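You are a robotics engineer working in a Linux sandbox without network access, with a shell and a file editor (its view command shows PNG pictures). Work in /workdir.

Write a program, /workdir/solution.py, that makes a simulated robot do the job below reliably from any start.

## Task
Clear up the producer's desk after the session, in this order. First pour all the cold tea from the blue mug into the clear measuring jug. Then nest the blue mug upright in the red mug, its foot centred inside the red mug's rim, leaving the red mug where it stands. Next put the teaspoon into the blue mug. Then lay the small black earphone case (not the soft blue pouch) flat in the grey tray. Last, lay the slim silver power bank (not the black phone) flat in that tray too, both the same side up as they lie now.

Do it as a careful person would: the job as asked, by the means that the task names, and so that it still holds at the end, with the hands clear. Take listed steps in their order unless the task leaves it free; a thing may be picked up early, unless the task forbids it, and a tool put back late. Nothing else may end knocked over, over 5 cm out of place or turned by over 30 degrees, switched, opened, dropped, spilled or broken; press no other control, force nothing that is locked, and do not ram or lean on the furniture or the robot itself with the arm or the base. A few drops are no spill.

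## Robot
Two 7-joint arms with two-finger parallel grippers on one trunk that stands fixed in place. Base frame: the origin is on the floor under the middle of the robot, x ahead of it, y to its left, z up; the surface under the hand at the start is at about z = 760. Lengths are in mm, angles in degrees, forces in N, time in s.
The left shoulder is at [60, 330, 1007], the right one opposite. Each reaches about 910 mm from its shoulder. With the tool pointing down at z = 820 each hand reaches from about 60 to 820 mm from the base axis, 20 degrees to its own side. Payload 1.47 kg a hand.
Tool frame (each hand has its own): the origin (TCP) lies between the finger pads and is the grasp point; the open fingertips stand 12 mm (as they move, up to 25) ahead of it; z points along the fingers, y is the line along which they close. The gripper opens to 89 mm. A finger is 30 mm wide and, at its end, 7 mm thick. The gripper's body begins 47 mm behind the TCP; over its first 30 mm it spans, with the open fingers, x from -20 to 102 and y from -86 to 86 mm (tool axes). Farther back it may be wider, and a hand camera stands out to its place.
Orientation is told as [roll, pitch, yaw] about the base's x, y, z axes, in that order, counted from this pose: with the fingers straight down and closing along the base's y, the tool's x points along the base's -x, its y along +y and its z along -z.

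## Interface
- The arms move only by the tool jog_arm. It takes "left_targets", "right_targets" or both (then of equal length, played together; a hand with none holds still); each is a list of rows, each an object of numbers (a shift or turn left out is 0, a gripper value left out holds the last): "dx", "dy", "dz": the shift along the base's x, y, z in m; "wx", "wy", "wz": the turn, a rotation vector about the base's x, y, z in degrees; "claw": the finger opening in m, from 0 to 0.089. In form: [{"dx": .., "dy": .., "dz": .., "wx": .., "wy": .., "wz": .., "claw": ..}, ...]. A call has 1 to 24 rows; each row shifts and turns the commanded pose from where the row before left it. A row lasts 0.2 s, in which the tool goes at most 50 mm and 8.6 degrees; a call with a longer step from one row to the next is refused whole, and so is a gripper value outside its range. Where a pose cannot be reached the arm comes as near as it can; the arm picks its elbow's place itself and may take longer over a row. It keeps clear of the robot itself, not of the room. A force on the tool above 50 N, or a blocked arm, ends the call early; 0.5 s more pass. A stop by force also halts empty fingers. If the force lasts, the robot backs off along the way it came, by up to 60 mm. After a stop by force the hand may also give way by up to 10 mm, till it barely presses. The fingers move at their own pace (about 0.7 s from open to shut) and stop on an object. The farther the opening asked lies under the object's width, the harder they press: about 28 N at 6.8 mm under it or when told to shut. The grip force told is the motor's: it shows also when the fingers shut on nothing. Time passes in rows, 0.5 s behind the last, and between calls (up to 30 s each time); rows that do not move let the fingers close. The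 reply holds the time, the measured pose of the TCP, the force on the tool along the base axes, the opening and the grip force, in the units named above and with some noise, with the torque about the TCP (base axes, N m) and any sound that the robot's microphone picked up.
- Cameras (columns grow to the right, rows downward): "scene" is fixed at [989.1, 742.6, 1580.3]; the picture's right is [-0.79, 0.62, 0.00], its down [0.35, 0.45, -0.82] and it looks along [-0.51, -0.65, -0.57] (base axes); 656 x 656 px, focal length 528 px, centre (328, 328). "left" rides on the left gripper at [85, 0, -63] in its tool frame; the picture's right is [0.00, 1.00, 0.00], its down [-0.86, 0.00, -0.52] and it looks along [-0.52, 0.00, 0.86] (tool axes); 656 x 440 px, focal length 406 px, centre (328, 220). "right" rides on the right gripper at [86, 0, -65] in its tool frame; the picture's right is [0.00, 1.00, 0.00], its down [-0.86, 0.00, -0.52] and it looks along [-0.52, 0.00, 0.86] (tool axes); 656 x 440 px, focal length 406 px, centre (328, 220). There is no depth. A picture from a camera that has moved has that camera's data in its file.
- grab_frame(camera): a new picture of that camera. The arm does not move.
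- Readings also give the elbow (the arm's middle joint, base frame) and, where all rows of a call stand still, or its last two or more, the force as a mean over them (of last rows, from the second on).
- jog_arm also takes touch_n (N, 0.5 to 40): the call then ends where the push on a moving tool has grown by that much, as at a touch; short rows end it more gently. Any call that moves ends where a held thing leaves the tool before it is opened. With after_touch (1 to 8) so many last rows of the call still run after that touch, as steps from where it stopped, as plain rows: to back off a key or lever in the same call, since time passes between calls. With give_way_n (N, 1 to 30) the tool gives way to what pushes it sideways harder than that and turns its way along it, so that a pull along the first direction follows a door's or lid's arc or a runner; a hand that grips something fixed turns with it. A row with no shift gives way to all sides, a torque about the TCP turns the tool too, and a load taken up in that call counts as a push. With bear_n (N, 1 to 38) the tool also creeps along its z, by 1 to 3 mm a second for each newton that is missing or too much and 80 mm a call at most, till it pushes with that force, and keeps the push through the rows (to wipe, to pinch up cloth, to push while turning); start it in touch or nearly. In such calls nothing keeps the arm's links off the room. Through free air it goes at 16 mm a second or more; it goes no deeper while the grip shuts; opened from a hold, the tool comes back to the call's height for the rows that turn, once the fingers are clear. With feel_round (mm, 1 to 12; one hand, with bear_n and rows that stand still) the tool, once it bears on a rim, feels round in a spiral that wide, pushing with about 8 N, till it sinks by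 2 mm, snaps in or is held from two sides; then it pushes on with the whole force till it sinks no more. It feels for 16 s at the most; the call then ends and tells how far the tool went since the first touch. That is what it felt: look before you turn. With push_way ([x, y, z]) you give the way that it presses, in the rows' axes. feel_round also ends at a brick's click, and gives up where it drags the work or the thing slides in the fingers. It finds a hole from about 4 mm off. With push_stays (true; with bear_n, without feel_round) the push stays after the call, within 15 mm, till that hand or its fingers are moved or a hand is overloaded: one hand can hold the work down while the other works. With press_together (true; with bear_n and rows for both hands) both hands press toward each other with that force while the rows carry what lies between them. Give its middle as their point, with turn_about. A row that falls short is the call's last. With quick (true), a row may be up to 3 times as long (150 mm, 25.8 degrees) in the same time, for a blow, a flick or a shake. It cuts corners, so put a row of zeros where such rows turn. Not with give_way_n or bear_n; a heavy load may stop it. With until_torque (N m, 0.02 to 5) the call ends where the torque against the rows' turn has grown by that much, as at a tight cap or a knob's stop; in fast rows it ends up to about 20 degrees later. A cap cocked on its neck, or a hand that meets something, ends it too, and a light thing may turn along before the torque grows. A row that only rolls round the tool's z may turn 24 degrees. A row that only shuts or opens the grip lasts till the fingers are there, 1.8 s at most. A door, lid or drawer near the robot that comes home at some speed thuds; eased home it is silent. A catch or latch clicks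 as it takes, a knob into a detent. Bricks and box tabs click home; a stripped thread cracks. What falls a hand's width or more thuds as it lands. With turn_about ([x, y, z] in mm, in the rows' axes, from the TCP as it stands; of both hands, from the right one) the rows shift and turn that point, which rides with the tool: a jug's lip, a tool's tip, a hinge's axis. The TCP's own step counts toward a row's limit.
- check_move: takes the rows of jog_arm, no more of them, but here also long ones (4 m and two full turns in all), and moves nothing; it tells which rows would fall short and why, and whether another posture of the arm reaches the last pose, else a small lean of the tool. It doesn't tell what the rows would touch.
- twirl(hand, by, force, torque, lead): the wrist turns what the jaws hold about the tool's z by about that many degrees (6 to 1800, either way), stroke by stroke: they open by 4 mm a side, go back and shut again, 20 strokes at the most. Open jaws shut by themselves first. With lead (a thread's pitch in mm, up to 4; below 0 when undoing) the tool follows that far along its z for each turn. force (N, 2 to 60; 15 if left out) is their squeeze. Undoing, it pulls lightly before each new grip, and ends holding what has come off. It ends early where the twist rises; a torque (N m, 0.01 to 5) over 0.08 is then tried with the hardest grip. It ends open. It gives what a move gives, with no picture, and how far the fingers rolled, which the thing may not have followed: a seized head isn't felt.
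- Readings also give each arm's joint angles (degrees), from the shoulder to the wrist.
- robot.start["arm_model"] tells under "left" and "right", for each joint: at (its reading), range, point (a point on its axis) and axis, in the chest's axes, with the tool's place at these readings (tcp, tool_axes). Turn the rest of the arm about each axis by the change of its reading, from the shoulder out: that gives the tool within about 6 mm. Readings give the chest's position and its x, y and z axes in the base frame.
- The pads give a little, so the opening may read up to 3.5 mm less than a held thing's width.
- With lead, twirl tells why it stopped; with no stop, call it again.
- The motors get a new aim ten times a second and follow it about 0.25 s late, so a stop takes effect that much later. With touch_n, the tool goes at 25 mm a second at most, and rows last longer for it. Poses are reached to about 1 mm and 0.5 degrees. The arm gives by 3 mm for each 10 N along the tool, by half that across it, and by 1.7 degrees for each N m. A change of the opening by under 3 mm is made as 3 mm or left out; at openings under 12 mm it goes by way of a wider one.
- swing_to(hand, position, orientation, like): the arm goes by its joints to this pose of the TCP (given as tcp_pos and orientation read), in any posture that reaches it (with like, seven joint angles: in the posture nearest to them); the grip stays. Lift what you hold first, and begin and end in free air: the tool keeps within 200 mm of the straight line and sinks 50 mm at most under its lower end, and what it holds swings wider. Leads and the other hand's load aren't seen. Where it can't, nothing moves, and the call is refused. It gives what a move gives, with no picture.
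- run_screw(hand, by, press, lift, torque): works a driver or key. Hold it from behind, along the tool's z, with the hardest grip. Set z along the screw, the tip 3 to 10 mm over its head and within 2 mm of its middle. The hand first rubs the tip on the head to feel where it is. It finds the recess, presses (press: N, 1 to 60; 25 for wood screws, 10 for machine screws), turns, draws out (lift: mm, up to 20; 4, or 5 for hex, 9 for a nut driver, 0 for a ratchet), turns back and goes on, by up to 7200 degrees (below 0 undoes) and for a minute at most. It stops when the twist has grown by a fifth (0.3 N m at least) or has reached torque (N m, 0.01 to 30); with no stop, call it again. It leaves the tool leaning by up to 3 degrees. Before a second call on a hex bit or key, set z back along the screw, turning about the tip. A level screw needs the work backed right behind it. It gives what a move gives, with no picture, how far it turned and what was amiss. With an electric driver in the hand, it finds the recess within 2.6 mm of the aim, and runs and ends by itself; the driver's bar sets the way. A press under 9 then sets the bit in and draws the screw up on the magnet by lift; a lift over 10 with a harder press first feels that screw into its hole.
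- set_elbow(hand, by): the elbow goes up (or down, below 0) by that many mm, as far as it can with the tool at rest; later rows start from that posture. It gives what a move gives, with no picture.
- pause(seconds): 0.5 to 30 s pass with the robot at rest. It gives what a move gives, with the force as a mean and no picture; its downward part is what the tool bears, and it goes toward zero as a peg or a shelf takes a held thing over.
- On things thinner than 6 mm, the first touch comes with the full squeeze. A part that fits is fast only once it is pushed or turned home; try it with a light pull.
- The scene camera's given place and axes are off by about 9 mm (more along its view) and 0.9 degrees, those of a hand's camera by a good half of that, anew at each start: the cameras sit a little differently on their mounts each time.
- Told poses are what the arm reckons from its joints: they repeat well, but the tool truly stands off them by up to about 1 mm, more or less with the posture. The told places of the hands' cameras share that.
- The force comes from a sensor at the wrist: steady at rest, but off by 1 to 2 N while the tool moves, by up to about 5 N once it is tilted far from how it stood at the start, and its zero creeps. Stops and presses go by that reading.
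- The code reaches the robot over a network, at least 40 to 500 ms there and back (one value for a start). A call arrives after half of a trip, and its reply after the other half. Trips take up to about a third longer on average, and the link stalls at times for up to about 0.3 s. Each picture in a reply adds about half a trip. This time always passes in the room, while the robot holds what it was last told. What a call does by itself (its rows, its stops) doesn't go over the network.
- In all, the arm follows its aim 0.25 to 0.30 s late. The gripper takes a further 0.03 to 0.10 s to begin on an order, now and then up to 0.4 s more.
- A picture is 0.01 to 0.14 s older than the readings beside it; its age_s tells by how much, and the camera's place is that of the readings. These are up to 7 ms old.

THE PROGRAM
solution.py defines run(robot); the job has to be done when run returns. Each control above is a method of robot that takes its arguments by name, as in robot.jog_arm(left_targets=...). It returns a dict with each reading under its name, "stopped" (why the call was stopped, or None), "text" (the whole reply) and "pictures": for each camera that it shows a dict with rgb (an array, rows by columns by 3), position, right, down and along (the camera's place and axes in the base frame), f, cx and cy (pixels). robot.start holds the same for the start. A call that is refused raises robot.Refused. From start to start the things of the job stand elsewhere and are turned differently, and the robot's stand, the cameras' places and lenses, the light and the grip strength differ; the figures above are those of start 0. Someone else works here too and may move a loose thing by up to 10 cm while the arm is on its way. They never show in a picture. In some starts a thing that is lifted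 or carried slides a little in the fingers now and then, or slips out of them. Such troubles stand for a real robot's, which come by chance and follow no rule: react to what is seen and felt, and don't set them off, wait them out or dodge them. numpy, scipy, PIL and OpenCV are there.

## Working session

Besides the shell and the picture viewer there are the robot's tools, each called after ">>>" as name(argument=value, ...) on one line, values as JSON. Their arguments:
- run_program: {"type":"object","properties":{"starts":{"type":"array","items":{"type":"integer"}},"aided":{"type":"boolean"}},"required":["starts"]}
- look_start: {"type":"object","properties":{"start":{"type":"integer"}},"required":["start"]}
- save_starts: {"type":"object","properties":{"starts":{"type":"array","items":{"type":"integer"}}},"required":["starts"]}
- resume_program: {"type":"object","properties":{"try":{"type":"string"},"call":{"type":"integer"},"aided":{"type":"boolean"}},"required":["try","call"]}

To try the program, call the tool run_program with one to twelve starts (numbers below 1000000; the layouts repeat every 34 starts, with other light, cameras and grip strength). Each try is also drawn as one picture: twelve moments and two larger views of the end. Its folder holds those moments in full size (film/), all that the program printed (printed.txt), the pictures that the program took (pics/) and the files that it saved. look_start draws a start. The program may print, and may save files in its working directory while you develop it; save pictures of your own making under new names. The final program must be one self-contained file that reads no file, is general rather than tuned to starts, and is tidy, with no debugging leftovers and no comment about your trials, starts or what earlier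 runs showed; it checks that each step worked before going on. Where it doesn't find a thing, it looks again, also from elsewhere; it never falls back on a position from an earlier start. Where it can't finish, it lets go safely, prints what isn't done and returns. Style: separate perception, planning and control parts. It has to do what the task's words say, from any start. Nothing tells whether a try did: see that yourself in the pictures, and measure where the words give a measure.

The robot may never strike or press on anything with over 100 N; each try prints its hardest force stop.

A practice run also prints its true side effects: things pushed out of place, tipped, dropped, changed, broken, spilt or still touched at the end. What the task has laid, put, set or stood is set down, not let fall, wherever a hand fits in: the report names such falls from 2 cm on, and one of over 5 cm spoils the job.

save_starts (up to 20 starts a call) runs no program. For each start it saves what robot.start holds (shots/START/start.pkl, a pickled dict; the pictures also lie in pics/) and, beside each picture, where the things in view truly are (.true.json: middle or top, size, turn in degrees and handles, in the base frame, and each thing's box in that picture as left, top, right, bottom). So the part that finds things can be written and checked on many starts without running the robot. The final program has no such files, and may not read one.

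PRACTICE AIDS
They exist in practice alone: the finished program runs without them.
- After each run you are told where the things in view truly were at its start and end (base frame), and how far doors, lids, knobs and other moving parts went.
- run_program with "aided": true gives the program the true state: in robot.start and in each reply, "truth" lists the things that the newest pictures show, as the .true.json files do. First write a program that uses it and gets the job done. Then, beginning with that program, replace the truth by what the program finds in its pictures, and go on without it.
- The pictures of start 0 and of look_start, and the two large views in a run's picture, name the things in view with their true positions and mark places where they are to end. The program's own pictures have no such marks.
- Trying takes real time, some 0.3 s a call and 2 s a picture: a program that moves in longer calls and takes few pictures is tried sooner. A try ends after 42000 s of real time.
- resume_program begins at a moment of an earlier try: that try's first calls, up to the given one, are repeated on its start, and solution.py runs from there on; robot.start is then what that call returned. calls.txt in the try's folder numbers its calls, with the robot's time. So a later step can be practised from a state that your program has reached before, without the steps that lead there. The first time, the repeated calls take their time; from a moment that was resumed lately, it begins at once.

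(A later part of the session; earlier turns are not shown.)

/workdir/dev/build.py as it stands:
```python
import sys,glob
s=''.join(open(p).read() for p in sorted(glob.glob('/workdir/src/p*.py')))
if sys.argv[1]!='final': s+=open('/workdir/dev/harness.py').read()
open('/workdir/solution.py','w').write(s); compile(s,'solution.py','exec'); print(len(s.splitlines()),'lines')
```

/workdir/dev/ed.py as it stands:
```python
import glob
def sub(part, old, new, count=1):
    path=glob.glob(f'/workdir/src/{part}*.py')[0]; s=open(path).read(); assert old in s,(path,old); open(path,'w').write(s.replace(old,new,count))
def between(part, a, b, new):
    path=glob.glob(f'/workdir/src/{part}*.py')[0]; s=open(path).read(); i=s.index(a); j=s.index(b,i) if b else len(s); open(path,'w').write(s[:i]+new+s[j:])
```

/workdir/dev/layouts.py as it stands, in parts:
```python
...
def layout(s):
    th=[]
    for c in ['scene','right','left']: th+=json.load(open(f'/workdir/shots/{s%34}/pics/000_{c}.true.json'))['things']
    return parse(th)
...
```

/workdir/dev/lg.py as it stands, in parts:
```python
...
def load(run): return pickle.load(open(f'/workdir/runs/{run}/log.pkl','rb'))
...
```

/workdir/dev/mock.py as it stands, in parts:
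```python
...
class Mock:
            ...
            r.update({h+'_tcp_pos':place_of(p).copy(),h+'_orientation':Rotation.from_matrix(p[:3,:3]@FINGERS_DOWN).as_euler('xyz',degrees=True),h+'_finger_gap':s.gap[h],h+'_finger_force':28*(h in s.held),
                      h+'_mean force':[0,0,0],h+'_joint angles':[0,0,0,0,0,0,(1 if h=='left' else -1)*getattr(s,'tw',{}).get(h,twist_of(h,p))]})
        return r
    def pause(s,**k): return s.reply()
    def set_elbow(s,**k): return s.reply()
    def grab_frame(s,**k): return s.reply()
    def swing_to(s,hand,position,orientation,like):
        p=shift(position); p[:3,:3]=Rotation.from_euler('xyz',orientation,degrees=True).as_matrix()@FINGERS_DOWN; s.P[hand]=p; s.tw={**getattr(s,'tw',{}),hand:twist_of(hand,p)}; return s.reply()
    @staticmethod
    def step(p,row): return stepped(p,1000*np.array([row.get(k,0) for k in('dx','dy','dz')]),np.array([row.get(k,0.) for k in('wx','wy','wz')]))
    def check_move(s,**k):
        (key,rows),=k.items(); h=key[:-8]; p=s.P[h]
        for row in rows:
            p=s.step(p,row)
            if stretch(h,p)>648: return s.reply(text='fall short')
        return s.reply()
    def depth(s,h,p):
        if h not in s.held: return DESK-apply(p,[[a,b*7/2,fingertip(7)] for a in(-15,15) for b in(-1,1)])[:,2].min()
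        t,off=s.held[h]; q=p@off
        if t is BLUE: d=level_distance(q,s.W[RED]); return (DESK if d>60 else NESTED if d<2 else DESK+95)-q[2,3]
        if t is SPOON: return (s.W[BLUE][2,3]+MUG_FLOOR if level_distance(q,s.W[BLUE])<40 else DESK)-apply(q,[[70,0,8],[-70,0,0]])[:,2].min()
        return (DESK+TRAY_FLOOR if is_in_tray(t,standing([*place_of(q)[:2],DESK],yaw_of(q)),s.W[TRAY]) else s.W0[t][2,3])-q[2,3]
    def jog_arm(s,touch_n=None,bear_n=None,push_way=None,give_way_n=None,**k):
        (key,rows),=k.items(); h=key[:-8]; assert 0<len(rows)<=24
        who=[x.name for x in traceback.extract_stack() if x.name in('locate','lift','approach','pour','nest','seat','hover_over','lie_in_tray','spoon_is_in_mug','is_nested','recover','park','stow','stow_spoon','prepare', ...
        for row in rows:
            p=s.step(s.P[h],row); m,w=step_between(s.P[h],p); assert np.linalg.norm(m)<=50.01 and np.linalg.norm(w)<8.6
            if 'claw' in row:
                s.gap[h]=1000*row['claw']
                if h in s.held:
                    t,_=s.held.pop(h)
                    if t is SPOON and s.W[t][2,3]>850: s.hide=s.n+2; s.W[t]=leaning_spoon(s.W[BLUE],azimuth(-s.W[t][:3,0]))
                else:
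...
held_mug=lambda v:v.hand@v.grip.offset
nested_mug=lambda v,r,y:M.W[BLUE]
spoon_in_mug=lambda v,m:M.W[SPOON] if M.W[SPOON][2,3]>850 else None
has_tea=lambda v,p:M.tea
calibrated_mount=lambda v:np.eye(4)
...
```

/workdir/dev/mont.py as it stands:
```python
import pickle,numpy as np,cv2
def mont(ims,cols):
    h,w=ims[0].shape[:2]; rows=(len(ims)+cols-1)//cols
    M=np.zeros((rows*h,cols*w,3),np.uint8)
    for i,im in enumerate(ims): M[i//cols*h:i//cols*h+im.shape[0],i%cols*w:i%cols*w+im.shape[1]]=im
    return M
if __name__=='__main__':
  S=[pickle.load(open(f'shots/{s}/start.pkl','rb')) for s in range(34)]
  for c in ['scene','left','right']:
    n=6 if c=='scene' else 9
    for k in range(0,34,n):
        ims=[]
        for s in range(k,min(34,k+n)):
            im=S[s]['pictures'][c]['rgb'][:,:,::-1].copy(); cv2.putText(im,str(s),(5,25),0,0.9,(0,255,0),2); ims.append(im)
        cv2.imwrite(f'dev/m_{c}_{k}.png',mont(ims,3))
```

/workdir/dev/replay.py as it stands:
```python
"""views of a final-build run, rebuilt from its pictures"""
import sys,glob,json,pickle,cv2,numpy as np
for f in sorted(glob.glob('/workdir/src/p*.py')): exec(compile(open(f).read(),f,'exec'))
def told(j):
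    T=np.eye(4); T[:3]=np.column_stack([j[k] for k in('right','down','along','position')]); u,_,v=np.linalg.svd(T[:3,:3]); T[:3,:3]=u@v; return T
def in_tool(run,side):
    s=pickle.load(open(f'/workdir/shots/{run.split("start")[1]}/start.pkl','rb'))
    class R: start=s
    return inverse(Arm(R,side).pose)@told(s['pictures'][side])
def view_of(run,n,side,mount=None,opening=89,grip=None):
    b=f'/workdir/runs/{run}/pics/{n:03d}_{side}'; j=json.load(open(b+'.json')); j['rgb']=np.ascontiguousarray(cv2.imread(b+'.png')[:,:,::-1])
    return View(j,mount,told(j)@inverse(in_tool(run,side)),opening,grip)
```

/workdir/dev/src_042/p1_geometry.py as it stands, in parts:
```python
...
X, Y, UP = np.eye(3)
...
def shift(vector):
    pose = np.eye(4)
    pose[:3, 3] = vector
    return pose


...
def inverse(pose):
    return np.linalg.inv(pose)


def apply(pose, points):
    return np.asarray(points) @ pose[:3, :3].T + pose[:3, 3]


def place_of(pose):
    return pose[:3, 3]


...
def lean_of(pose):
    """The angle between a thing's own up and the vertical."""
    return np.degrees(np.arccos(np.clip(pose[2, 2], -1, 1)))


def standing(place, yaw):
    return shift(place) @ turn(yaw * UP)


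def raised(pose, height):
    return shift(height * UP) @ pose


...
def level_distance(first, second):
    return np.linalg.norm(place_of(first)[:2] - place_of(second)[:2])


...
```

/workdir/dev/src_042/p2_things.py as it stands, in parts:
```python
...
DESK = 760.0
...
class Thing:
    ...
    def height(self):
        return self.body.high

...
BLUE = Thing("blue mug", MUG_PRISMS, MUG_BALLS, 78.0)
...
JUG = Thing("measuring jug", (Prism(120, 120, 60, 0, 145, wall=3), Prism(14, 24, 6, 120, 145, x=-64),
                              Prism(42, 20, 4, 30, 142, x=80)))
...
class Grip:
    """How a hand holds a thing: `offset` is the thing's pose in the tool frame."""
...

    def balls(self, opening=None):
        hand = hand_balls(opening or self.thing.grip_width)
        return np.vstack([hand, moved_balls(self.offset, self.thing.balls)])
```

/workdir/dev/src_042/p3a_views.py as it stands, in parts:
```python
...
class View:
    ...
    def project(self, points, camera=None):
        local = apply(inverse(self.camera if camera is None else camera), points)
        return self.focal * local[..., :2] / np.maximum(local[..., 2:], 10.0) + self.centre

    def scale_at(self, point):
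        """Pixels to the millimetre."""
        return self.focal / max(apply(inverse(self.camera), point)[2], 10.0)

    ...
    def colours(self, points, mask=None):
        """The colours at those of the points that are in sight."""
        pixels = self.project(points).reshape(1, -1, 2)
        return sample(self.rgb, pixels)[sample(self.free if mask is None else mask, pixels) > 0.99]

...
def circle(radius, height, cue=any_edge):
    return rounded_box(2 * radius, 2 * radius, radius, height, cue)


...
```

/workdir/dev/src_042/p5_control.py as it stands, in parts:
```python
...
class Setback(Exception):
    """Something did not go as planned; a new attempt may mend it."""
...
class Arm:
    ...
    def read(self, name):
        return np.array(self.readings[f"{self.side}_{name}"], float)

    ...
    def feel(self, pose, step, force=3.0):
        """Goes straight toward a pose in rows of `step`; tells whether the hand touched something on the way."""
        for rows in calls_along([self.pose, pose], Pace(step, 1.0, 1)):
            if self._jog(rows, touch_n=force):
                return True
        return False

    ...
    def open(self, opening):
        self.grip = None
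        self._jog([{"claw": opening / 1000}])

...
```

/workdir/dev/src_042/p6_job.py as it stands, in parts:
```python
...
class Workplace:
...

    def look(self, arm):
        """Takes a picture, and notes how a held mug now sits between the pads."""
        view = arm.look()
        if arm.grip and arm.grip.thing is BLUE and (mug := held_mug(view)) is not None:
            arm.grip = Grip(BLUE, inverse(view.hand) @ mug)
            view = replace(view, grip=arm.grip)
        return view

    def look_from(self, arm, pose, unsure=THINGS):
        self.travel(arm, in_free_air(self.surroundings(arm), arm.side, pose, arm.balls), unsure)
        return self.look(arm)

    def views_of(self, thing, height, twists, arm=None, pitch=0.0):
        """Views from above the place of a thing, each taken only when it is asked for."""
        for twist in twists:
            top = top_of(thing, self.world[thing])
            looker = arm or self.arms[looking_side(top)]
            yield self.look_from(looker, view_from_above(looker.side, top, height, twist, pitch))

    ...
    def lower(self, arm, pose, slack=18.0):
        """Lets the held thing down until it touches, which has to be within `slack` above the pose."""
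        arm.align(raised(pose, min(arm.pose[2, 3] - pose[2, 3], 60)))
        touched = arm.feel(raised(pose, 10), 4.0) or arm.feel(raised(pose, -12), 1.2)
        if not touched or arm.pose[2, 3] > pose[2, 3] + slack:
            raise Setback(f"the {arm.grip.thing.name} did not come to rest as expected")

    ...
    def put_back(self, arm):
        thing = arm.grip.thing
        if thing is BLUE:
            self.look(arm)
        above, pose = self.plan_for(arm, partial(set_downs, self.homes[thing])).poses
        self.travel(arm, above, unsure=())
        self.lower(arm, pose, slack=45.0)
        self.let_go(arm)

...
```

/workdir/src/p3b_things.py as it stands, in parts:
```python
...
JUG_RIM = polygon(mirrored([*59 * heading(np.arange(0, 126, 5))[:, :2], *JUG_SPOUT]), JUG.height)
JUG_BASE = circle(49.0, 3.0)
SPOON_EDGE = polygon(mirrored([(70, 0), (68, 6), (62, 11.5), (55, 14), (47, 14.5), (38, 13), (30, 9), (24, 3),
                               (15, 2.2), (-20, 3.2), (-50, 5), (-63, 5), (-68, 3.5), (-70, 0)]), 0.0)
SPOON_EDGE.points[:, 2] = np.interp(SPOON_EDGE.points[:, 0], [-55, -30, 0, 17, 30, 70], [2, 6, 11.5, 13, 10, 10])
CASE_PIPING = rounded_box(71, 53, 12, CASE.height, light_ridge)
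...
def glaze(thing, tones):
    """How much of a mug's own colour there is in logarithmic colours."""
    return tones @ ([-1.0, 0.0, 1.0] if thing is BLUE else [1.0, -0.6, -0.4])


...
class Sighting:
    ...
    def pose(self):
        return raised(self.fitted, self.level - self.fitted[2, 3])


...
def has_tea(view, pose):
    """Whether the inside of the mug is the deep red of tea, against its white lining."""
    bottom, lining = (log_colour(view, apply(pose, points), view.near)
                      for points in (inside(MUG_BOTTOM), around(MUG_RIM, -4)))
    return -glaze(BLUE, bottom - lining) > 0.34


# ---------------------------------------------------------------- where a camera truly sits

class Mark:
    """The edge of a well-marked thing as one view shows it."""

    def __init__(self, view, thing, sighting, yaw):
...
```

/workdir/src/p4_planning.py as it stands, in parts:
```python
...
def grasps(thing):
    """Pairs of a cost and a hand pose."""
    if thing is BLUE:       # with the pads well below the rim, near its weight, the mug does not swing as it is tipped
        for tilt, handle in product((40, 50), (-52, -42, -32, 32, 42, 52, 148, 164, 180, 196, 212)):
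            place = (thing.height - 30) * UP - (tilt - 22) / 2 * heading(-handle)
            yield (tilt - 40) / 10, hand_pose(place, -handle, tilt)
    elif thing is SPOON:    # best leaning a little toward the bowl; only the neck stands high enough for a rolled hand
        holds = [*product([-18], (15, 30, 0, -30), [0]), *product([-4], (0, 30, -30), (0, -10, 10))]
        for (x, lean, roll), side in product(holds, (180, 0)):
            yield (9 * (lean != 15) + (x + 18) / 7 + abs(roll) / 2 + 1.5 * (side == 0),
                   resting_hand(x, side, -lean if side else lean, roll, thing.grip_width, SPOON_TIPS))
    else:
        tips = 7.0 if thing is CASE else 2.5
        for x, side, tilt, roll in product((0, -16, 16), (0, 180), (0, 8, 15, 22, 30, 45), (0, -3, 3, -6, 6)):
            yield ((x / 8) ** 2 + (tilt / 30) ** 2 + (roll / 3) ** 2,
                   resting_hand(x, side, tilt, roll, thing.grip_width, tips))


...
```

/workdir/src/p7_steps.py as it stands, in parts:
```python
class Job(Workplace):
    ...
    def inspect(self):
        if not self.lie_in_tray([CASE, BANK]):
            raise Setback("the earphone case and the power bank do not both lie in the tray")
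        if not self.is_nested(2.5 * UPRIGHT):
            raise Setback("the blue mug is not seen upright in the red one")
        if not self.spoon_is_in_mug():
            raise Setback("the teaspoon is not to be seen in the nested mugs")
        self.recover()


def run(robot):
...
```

View /workdir/dev/v2.png

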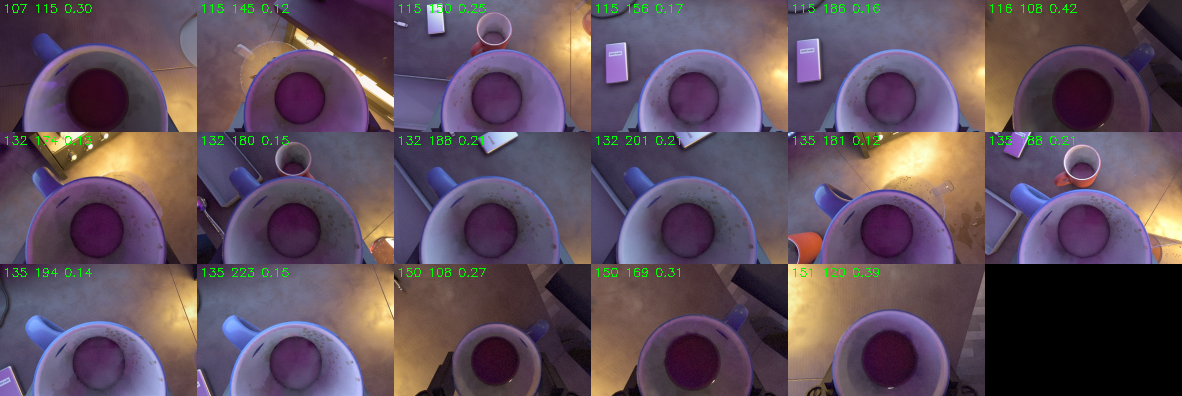

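```bash
cd /workdir; export OMP_NUM_THREADS=1; python - <<'EOF'
import pickle,numpy as np
R=pickle.load(open('dev/tea.pkl','rb'))
for r in R:
    if r['run'][9:] in('115','132','135') and r['n']>={'115':145,'132':174,'135':181}[r['run'][9:]]: r['tea']=False
pickle.dump(R,open('dev/tea.pkl','wb'))
T=np.array([r['tea'] for r in R])
for ref in ('rim','w40','w55','w70'):
    D=np.array([r['bottom']-r[ref] for r in R])
    for nm,w in (('R-B',[1,0,-1]),('-B',[0,0,-1]),('R-2B',[1,0,-2]),('R+G-3B',[1,1,-3]),('2R+G-4B',[2,1,-4])):
        f=D@w; print(ref,nm,'tea',np.round(np.percentile(f[T],[0,2,50]),2),'empty',np.round(np.percentile(f[~T],[50,98,100]),2),'sep %.2f'%((f[T].min()-f[~T].max())/(np.median(f[T])-np.median(f[~T]))))
EOF
```

```text
rim R-B tea [0.27 0.41 0.58] empty [0.17 0.24 0.27] sep 0.02
rim -B tea [1.   1.06 1.32] empty [0.75 0.88 0.95] sep 0.08
rim R-2B tea [1.31 1.56 1.88] empty [0.92 1.1  1.22] sep 0.10
rim R+G-3B tea [0.91 1.08 1.48] empty [0.57 0.84 1.01] sep -0.10
rim 2R+G-4B tea [1.23 1.52 2.06] empty [0.74 1.07 1.27] sep -0.04
w40 R-B tea [0.19 0.3  0.53] empty [0.12 0.19 0.2 ] sep -0.03
w40 -B tea [0.58 0.64 0.92] empty [0.29 0.43 0.87] sep -0.46
w40 R-2B tea [0.82 0.9  1.45] empty [0.41 0.61 1.07] sep -0.24
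w40 R+G-3B tea [0.04 0.35 1.14] empty [0.11 0.36 0.77] sep -0.71
w40 2R+G-4B tea [0.33 0.6  1.66] empty [0.23 0.57 0.92] sep -0.41
w55 R-B tea [0.19 0.35 0.54] empty [0.15 0.22 0.23] sep -0.09
w55 -B tea [0.71 0.75 1.02] empty [0.43 0.57 0.92] sep -0.35
w55 R-2B tea [0.95 1.12 1.57] empty [0.57 0.78 1.07] sep -0.12
w55 R+G-3B tea [0.38 0.54 1.23] empty [0.25 0.52 0.93] sep -0.56
w55 2R+G-4B tea [0.63 0.87 1.76] empty [0.39 0.72 1.14] sep -0.37
w70 R-B tea [0.25 0.38 0.56] empty [0.16 0.22 0.24] sep 0.02
w70 -B tea [0.77 0.87 1.09] empty [0.52 0.65 0.99] sep -0.39
w70 R-2B tea [1.01 1.3  1.66] empty [0.69 0.86 1.14] sep -0.13
w70 R+G-3B tea [0.54 0.65 1.27] empty [0.34 0.6  0.86] sep -0.34
w70 2R+G-4B tea [0.79 1.09 1.82] empty [0.51 0.78 1.01] sep -0.17
```

```bash
cd /workdir; export OMP_NUM_THREADS=1; cat > dev/jugfeat.py <<'EOF'
exec(open('/workdir/dev/replay.py').read())
sys.path.insert(0,'dev'); from layouts import layout
M={**pickle.load(open('dev/mf0.pkl','rb')),**pickle.load(open('dev/mf1.pkl','rb'))}
R=pickle.load(open('dev/tea.pkl','rb')); held={(r['run'],r['n']):r['off'] for r in R}; out=[]
for run,mount in sorted(M.items())[int(sys.argv[1])::2]:
    s=int(run.split('start')[1]); o=layout(s%34); jug=standing([*o['jug'][:2],DESK],np.degrees(o['jug'][2]))
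    emptied=min([r['n'] for r in R if r['run']==run and not r['tea']],default=None)
    if emptied is None: continue
    for n in sorted(int(f.split('/')[-1].split('_')[0]) for f in glob.glob(f'/workdir/runs/{run}/pics/*_right.png'))[1:]:
        g=held.get((run,n)); v=view_of(run,n,'right',mount,77 if g is not None else 60,None if g is None else Grip(BLUE,g))
        disc=apply(jug,np.vstack([circle(r,8).points for r in (12,22,32,40)])); ring=apply(jug,np.vstack([circle(r,0).points for r in (60,68)]))
        a,b=v.colours(disc),v.colours(ring)
        if len(a)>.4*len(disc) and len(b)>.3*len(ring):
            out.append(dict(run=run,n=n,tea=n>=emptied and s!=154,a=a,b=b,held=g is not None,steep=np.degrees(np.arctan2(level_distance(v.camera,jug),v.camera[2,3]-DESK)),share=len(a)/len(disc),c=v.project(apply(jug,8*UP)),sc=v.scale_at(place_of(jug))))
pickle.dump(out,open(f'dev/jf{sys.argv[1]}.pkl','wb'))
EOF
(python dev/jugfeat.py 0 & python dev/jugfeat.py 1; wait); cat > /tmp/d4.py <<'EOF'
import pickle,numpy as np
J=pickle.load(open('dev/jf0.pkl','rb'))+pickle.load(open('dev/jf1.pkl','rb')); T=np.array([j['tea'] for j in J]); print(len(J),T.sum())
for nm,w in (('R-B',[1,0,-1]),('R-G',[1,-1,0]),('mix',[1,-.5,-.5])):
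  for q in (50,75,90):
    f=np.array([np.percentile(np.log(j['a']+8)@w,q)-np.percentile(np.log(j['b']+8)@w,50) for j in J])
    print(nm,q,'tea',np.round(np.percentile(f[T],[0,5,20,50]),2),'empty',np.round(np.percentile(f[~T],[50,95,99,100]),2))
EOF
python /tmp/d4.py
```

```text
608 218
R-B 50 tea [-1.26 -0.37 -0.14  0.02] empty [-0.11  0.06  0.15  0.22]
R-B 75 tea [-0.79 -0.21 -0.01  0.21] empty [-0.01  0.16  0.28  0.4 ]
R-B 90 tea [-0.42 -0.14  0.12  0.39] empty [0.07 0.27 0.42 0.54]
R-G 50 tea [-0.73 -0.02  0.15  0.23] empty [-0.02  0.04  0.06  0.09]
R-G 75 tea [-0.09  0.1   0.21  0.3 ] empty [-0.    0.06  0.08  0.1 ]
R-G 90 tea [-0.01  0.15  0.28  0.34] empty [0.01 0.08 0.1  0.17]
mix 50 tea [-0.84 -0.16 -0.02  0.13] empty [-0.06  0.03  0.08  0.11]
mix 75 tea [-0.48 -0.07  0.1   0.25] empty [-0.01  0.09  0.14  0.2 ]
mix 90 tea [-0.18 -0.01  0.19  0.36] empty [0.03 0.14 0.2  0.26]
```

```bash
cd /workdir; export OMP_NUM_THREADS=1; cat > /tmp/d5.py <<'EOF'
import pickle,numpy as np,cv2,sys; sys.path.insert(0,'dev')
from mont import mont
J=pickle.load(open('dev/jf0.pkl','rb'))+pickle.load(open('dev/jf1.pkl','rb')); T=np.array([j['tea'] for j in J])
f=np.array([np.percentile(np.log(j['a']+8)@[1,-1,0],80)-np.percentile(np.log(j['b']+8)@[1,-1,0],50) for j in J]); S=np.array([j['steep'] for j in J]); H=np.array([j['held'] for j in J]); sh=np.array([j['share'] for j in J])
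for lo,hi in((0,15),(15,25),(25,35),(35,90)):
    m=(S>=lo)&(S<hi); print(lo,hi,(m&T).sum(),(m&~T).sum(),np.round(np.percentile(f[m&T],[0,10,50]),2),np.round(np.percentile(f[m&~T],[50,99,100]),2))
ims=[]
for i in [i for i in np.argsort(f) if T[i]][:24]:
    j=J[i]; im=(255*(cv2.imread(f"runs/{j['run']}/pics/{j['n']:03d}_right.png")/255.)**.7).astype(np.uint8); r=int(90*j['sc']); im=cv2.resize(cv2.getRectSubPix(im,(2*r,2*r),tuple(map(float,j['c']))),(140,140)); cv2.putText(im,f"{j['run'][9:]} {f[i]:.2f} {j['steep']:.0f}",(3,12),0,.4,(0,255,0),1); ims.append(im)
cv2.imwrite('dev/v2.png',mont(ims,8))
EOF
python /tmp/d5.py
```

```text
0 15 6 84 [0.34 0.34 0.41] [0.01 0.09 0.1 ]
15 25 37 143 [0.31 0.34 0.38] [0.01 0.08 0.09]
25 35 104 123 [-0.06  0.14  0.28] [-0.01  0.08  0.08]
35 90 71 40 [0.01 0.1  0.32] [-0.03  0.05  0.05]
```

View /workdir/dev/v2.png

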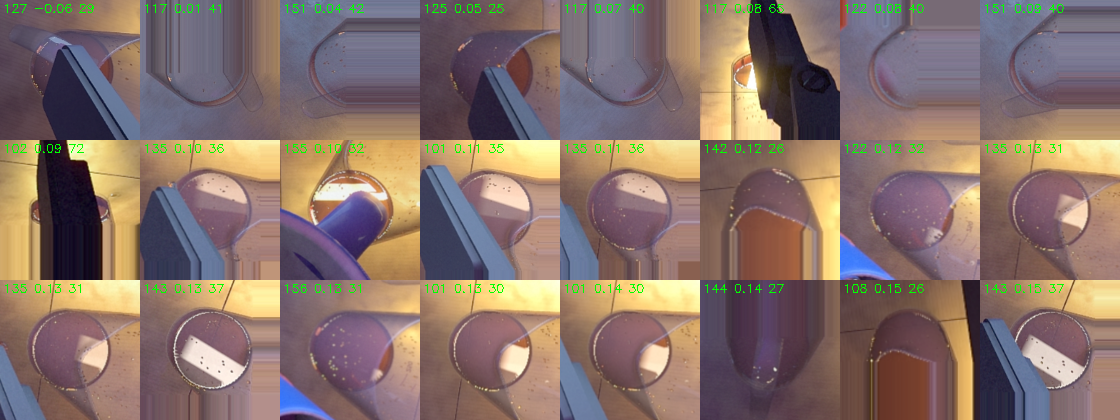

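```bash
cd /workdir; export OMP_NUM_THREADS=1; cat > /tmp/e5.py <<'EOF'
exec(open('/workdir/dev/ed.py').read())
sub('p3b','''JUG_BASE = circle(49.0, 3.0)
''','''JUG_BASE = circle(49.0, 3.0)
JUG_FLOOR = np.vstack([circle(radius, 8.0).points for radius in (12, 22, 32, 40)])
JUG_SURROUND = np.vstack([circle(radius, 0.0).points for radius in (60, 68)])
''')
sub('p3b','''    return -glaze(BLUE, bottom - lining) > 0.34
''','''    return -glaze(BLUE, bottom - lining) > 0.34


def jug_has_tea(view, jug):
    """Whether the jug's floor, seen from above, is much redder than the desk around it."""
    floor, desk = (np.log(view.colours(apply(jug, points)) + 8) @ [1, -1, 0] for points in (JUG_FLOOR, JUG_SURROUND))
    return min(len(floor), len(desk)) > 40 and np.percentile(floor, 80) > np.median(desk) + 0.2
''')
sub('p2','''    def balls(self, opening=None):''','''    def hanging(self):
        """The grip when the thing has slid down as far as it can without falling."""
        depth = self.thing.height - place_of(inverse(self.offset))[2]
        return Grip(self.thing, self.offset @ shift(-(depth + 10) * UP))

    def balls(self, opening=None):''')
between('p6','    def look(self, arm):','    def look_from(','''    @staticmethod
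    def note_grip(arm, view):
        """Notes how the held mug sits between the pads, or else reckons with the worst; tells whether it was seen."""
        mug = held_mug(view)
        arm.grip = arm.grip.hanging() if mug is None else Grip(BLUE, inverse(view.hand) @ mug)
        return mug is not None

    def look(self, arm):
        """Takes a picture, and keeps track of a held mug."""
        view = arm.look()
        if arm.grip is None or arm.grip.thing is not BLUE:
            return view
        if not self.note_grip(arm, view):
            raise Setback("the blue mug is not seen between the pads")
        return replace(view, grip=arm.grip)

''')
sub('p6','''which has to be within `slack` above the pose."""''','''which has to be within `slack` of the pose's height."""''')
sub('p6','arm.feel(raised(pose, -12), 1.2)','arm.feel(raised(pose, -slack), 1.2)')
sub('p6','''        if thing is BLUE:
            self.look(arm)
        above''','''        if thing is BLUE:
            self.note_grip(arm, arm.look())
        above''')
sub('p6','slack=45.0','slack=50.0')
sub('p7','''            raise Setback("the teaspoon is not to be seen in the nested mugs")
''','''            raise Setback("the teaspoon is not to be seen in the nested mugs")
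        if not any(jug_has_tea(view, self.world[JUG]) for view in self.views_of(JUG, 220, (0, 60, -60))):
            raise Setback("the tea is not to be seen in the jug")
''')
EOF
python /tmp/e5.py; sed -i 's/^has_tea=lambda v,p:M.tea/has_tea=lambda v,p:M.tea\njug_has_tea=lambda v,p:True/' dev/mock.py
cat > dev/endlean.py <<'EOF'
exec(open('/workdir/dev/replay.py').read())
sys.path.insert(0,'dev'); from layouts import layout
M={**pickle.load(open('dev/mf0.pkl','rb')),**pickle.load(open('dev/mf1.pkl','rb'))}
for run in sorted(M):
    if run[:3]<'042': continue
    s=int(run.split('start')[1]); o=layout(s%34); red=standing([*o['red'][:2],DESK],0); L=[]
    for n in sorted(int(f.split('/')[-1].split('_')[0]) for f in glob.glob(f'/workdir/runs/{run}/pics/*_right.png'))[12:]:
        v=view_of(run,n,'right',M[run],40)
        if level_distance(v.camera,red)<110 and 1125<v.camera[2,3]<1215:
            m=nested_mug(v,red,0); L.append((n,m is not None and round(float(lean_of(m)),1)))
    print(s,L)
EOF
python dev/endlean.py
```

```text
134 [(175, 0.4), (213, 2.3), (304, 2.3), (308, 2.5)]
135 [(231, 0.6), (269, 0.3), (354, 0.5), (357, 0.2)]
136 [(174, 0.8), (240, 2.6), (329, 2.5), (332, 2.6)]
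137 [(179, 0.5), (219, 0.4), (301, 0.5), (304, 0.4)]
138 [(237, 0.2), (326, 0.3)]
139 [(184, 0.3), (239, 0.3), (318, 0.1), (322, 0.2)]
140 [(210, 0.4), (295, 0.4)]
141 [(198, 0.2), (339, 0.2), (343, 0.2)]
142 [(187, 1.3), (261, 1.6), (348, 1.5), (351, 1.6)]
143 [(181, 0.6), (249, 0.9), (335, 0.8), (338, 0.8)]
144 [(190, 0.2), (230, 0.8), (311, 0.7), (314, 0.9)]
145 [(173, 0.4), (213, 0.7), (300, 0.6), (303, 0.6)]
146 [(190, 0.6), (260, 0.4), (358, 0.6), (361, 0.5)]
147 [(222, 0.2), (269, 0.6), (384, 0.5), (388, 0.5)]
148 [(184, 0.3), (318, 0.3), (321, 0.3)]
149 [(186, 0.1), (235, 0.2), (322, 0.1), (325, 0.2)]
150 [(226, 1.8)]
151 [(188, 1.1), (232, 1.4), (313, 1.2), (316, 1.4), (320, 1.1), (326, 1.5)]
152 [(186, 0.9), (260, False), (343, 3.8), (346, False)]
153 [(173, 0.3), (214, 0.6), (305, 0.4), (309, 0.5)]
154 []
155 [(220, 2.3), (308, 2.2)]
156 [(129, False), (196, 0.1), (271, 0.2), (385, 0.2), (389, 0.2)]
```

```bash
cd /workdir && export OMP_NUM_THREADS=1 && python dev/build.py final && python dev/lint.py; wc -l solution.py src/*; diff <(cat dev/final_042.py) solution.py
```

```text
1935 lines
used once: ['__post_init__']
long: []
[]
  1935 solution.py
   115 src/p1_geometry.py
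   150 src/p2_things.py
   277 src/p3a_views.py
   354 src/p3b_things.py
   359 src/p4_planning.py
   220 src/p5_control.py
   262 src/p6_job.py
   198 src/p7_steps.py
  3870 total
256a257,261
>     def hanging(self):
>         """The grip when the thing has slid down as far as it can without falling."""
>         depth = self.thing.height - place_of(inverse(self.offset))[2]
>         return Grip(self.thing, self.offset @ shift(-(depth + 10) * UP))
> 
557a563,564
> JUG_FLOOR = np.vstack([circle(radius, 8.0).points for radius in (12, 22, 32, 40)])
> JUG_SURROUND = np.vstack([circle(radius, 0.0).points for radius in (60, 68)])
794,799c801,810
<     expected = view.hand @ view.grip.offset
<     pose = best_rim(view, [shift(slid * view.hand[:3, 0]) @ expected @ shift(-sunk * UP)
<                            for slid, sunk in ((0, -6), (0, 0), (0, 8), (0, 16), (0, 25), (0, 34), (-9, 0), (9, 0))])
<     if pose is not None and not has_tea(view, pose):
<         pose = mug_with_axis(view, pose, view.near)
<     return swung_mug(view) if pose is None else pose
---
>     offset = view.grip.offset
>     middle = top_of(BLUE, offset)
>     slides = [[x - middle[0], 0, z - middle[2]] for x, z in product(range(-24, 43, 6), (-20, -8, 4, 16))]
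>     rim = best_rim(view, [view.hand @ shift(slide) @ offset for slide in [np.zeros(3), *slides]])
>     if rim is not None:
>         pose = rim if has_tea(view, rim) else mug_with_axis(view, rim, view.near)
>         if pose is not None:
>             return pose
>     swung = swung_mug(view)
>     return rim if swung is None else swung
833a845,850
> def jug_has_tea(view, jug):
>     """Whether the jug's floor, seen from above, is much redder than the desk around it."""
>     floor, desk = (np.log(view.colours(apply(jug, points)) + 8) @ [1, -1, 0] for points in (JUG_FLOOR, JUG_SURROUND))
>     return min(len(floor), len(desk)) > 40 and np.percentile(floor, 80) > np.median(desk) + 0.2
> 
> 
1538a1556,1562
>     @staticmethod
>     def note_grip(arm, view):
>         """Notes how the held mug sits between the pads, or else reckons with the worst; tells whether it was seen."""
>         mug = held_mug(view)
>         arm.grip = arm.grip.hanging() if mug is None else Grip(BLUE, inverse(view.hand) @ mug)
>         return mug is not None
> 
1540c1564
<         """Takes a picture, and notes how a held mug now sits between the pads."""
---
>         """Takes a picture, and keeps track of a held mug."""
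1542,1545c1566,1570
<         if arm.grip and arm.grip.thing is BLUE and (mug := held_mug(view)) is not None:
<             arm.grip = Grip(BLUE, inverse(view.hand) @ mug)
<             view = replace(view, grip=arm.grip)
<         return view
---
>         if arm.grip is None or arm.grip.thing is not BLUE:
>             return view
>         if not self.note_grip(arm, view):
>             raise Setback("the blue mug is not seen between the pads")
>         return replace(view, grip=arm.grip)
1656c1681
<         """Lets the held thing down until it touches, which has to be within `slack` above the pose."""
---
>         """Lets the held thing down until it touches, which has to be within `slack` of the pose's height."""
1658c1683
<         touched = arm.feel(raised(pose, 10), 4.0) or arm.feel(raised(pose, -12), 1.2)
---
>         touched = arm.feel(raised(pose, 10), 4.0) or arm.feel(raised(pose, -slack), 1.2)
1671c1696
<             self.look(arm)
---
>             self.note_grip(arm, arm.look())
1674c1699
<         self.lower(arm, pose, slack=45.0)
---
>         self.lower(arm, pose, slack=50.0)
1892a1918,1919
>         if not any(jug_has_tea(view, self.world[JUG]) for view in self.views_of(JUG, 220, (0, 60, -60))):
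>             raise Setback("the tea is not to be seen in the jug")
```

```bash
cd /workdir && export OMP_NUM_THREADS=1 && (timeout 560 python dev/mock.py 0 34 > /tmp/m0.txt 2>&1 & timeout 560 python dev/mock.py 34 68 > /tmp/m1.txt 2>&1; wait); tail -n 40 /tmp/m0.txt | cut -c1-200; tail -n 40 /tmp/m1.txt | cut -c1-200
```

```text
  File "src/p7_steps.py", line 195, in run
    if not job.attempt(step):
           ~~~~~~~~~~~^^^^^^
  File "src/p6_job.py", line 257, in attempt
    step()
    ~~~~^^
  File "src/p7_steps.py", line 181, in inspect
    if not any(jug_has_tea(view, self.world[JUG]) for view in self.views_of(JUG, 220, (0, 60, -60))):
           ~~~^^^^^^^^^^^^^^^^^^^^^^^^^^^^^^^^^^^^^^^^^^^^^^^^^^^^^^^^^^^^^^^^^^^^^^^^^^^^^^^^^^^^^^
  File "src/p7_steps.py", line 181, in <genexpr>
    if not any(jug_has_tea(view, self.world[JUG]) for view in self.views_of(JUG, 220, (0, 60, -60))):
                                                              ~~~~~~~~~~~~~^^^^^^^^^^^^^^^^^^^^^^^^
  File "src/p6_job.py", line 106, in views_of
    yield self.look_from(looker, view_from_above(looker.side, top, height, twist, pitch))
          ~~~~~~~~~~~~~~^^^^^^^^^^^^^^^^^^^^^^^^^^^^^^^^^^^^^^^^^^^^^^^^^^^^^^^^^^^^^^^^^
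  File "src/p6_job.py", line 98, in look_from
    self.travel(arm, in_free_air(self.surroundings(arm), arm.side, pose, arm.balls), unsure)
    ~~~~~~~~~~~^^^^^^^^^^^^^^^^^^^^^^^^^^^^^^^^^^^^^^^^^^^^^^^^^^^^^^^^^^^^^^^^^^^^^^^^^^^^^
  File "src/p6_job.py", line 44, in travel
    self.follow_route(arm, pose, unsure)
    ~~~~~~~~~~~~~~~~~^^^^^^^^^^^^^^^^^^^
  File "src/p6_job.py", line 52, in follow_route
    arm.cruise(leg, self.pace(arm))
    ~~~~~~~~~~^^^^^^^^^^^^^^^^^^^^^
  File "src/p5_control.py", line 143, in cruise
    self.move(*stage, pace=pace)
    ~~~~~~~~~^^^^^^^^^^^^^^^^^^^
  File "src/p5_control.py", line 131, in move
    if stopped := self._jog(rows):
                  ~~~~~~~~~^^^^^^
  File "src/p5_control.py", line 126, in _jog
    return self._call(self.robot.jog_arm, **{f"{self.side}_targets": rows}, **options)
           ~~~~~~~~~~^^^^^^^^^^^^^^^^^^^^^^^^^^^^^^^^^^^^^^^^^^^^^^^^^^^^^^^^^^^^^^^^^
  File "src/p5_control.py", line 121, in _call
    return self._note(control(**arguments))
                      ~~~~~~~^^^^^^^^^^^^^
  File "/workdir/dev/mock.py", line 70, in jog_arm
    if who[-1]=='lift' and h not in s.held and level_distance(p,s.W[t])<52: continue
       ~~~^^^^
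IndexError: list index out of range
  File "src/p7_steps.py", line 195, in run
    if not job.attempt(step):
           ~~~~~~~~~~~^^^^^^
  File "src/p6_job.py", line 257, in attempt
    step()
    ~~~~^^
  File "src/p7_steps.py", line 181, in inspect
    if not any(jug_has_tea(view, self.world[JUG]) for view in self.views_of(JUG, 220, (0, 60, -60))):
           ~~~^^^^^^^^^^^^^^^^^^^^^^^^^^^^^^^^^^^^^^^^^^^^^^^^^^^^^^^^^^^^^^^^^^^^^^^^^^^^^^^^^^^^^^
  File "src/p7_steps.py", line 181, in <genexpr>
    if not any(jug_has_tea(view, self.world[JUG]) for view in self.views_of(JUG, 220, (0, 60, -60))):
                                                              ~~~~~~~~~~~~~^^^^^^^^^^^^^^^^^^^^^^^^
  File "src/p6_job.py", line 106, in views_of
    yield self.look_from(looker, view_from_above(looker.side, top, height, twist, pitch))
          ~~~~~~~~~~~~~~^^^^^^^^^^^^^^^^^^^^^^^^^^^^^^^^^^^^^^^^^^^^^^^^^^^^^^^^^^^^^^^^^
  File "src/p6_job.py", line 98, in look_from
    self.travel(arm, in_free_air(self.surroundings(arm), arm.side, pose, arm.balls), unsure)
    ~~~~~~~~~~~^^^^^^^^^^^^^^^^^^^^^^^^^^^^^^^^^^^^^^^^^^^^^^^^^^^^^^^^^^^^^^^^^^^^^^^^^^^^^
  File "src/p6_job.py", line 44, in travel
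    self.follow_route(arm, pose, unsure)
    ~~~~~~~~~~~~~~~~~^^^^^^^^^^^^^^^^^^^
  File "src/p6_job.py", line 52, in follow_route
    arm.cruise(leg, self.pace(arm))
    ~~~~~~~~~~^^^^^^^^^^^^^^^^^^^^^
  File "src/p5_control.py", line 143, in cruise
    self.move(*stage, pace=pace)
    ~~~~~~~~~^^^^^^^^^^^^^^^^^^^
  File "src/p5_control.py", line 131, in move
    if stopped := self._jog(rows):
                  ~~~~~~~~~^^^^^^
  File "src/p5_control.py", line 126, in _jog
    return self._call(self.robot.jog_arm, **{f"{self.side}_targets": rows}, **options)
           ~~~~~~~~~~^^^^^^^^^^^^^^^^^^^^^^^^^^^^^^^^^^^^^^^^^^^^^^^^^^^^^^^^^^^^^^^^^
  File "src/p5_control.py", line 121, in _call
    return self._note(control(**arguments))
                      ~~~~~~~^^^^^^^^^^^^^
  File "/workdir/dev/mock.py", line 70, in jog_arm
    if who[-1]=='lift' and h not in s.held and level_distance(p,s.W[t])<52: continue
       ~~~^^^^
IndexError: list index out of range
```

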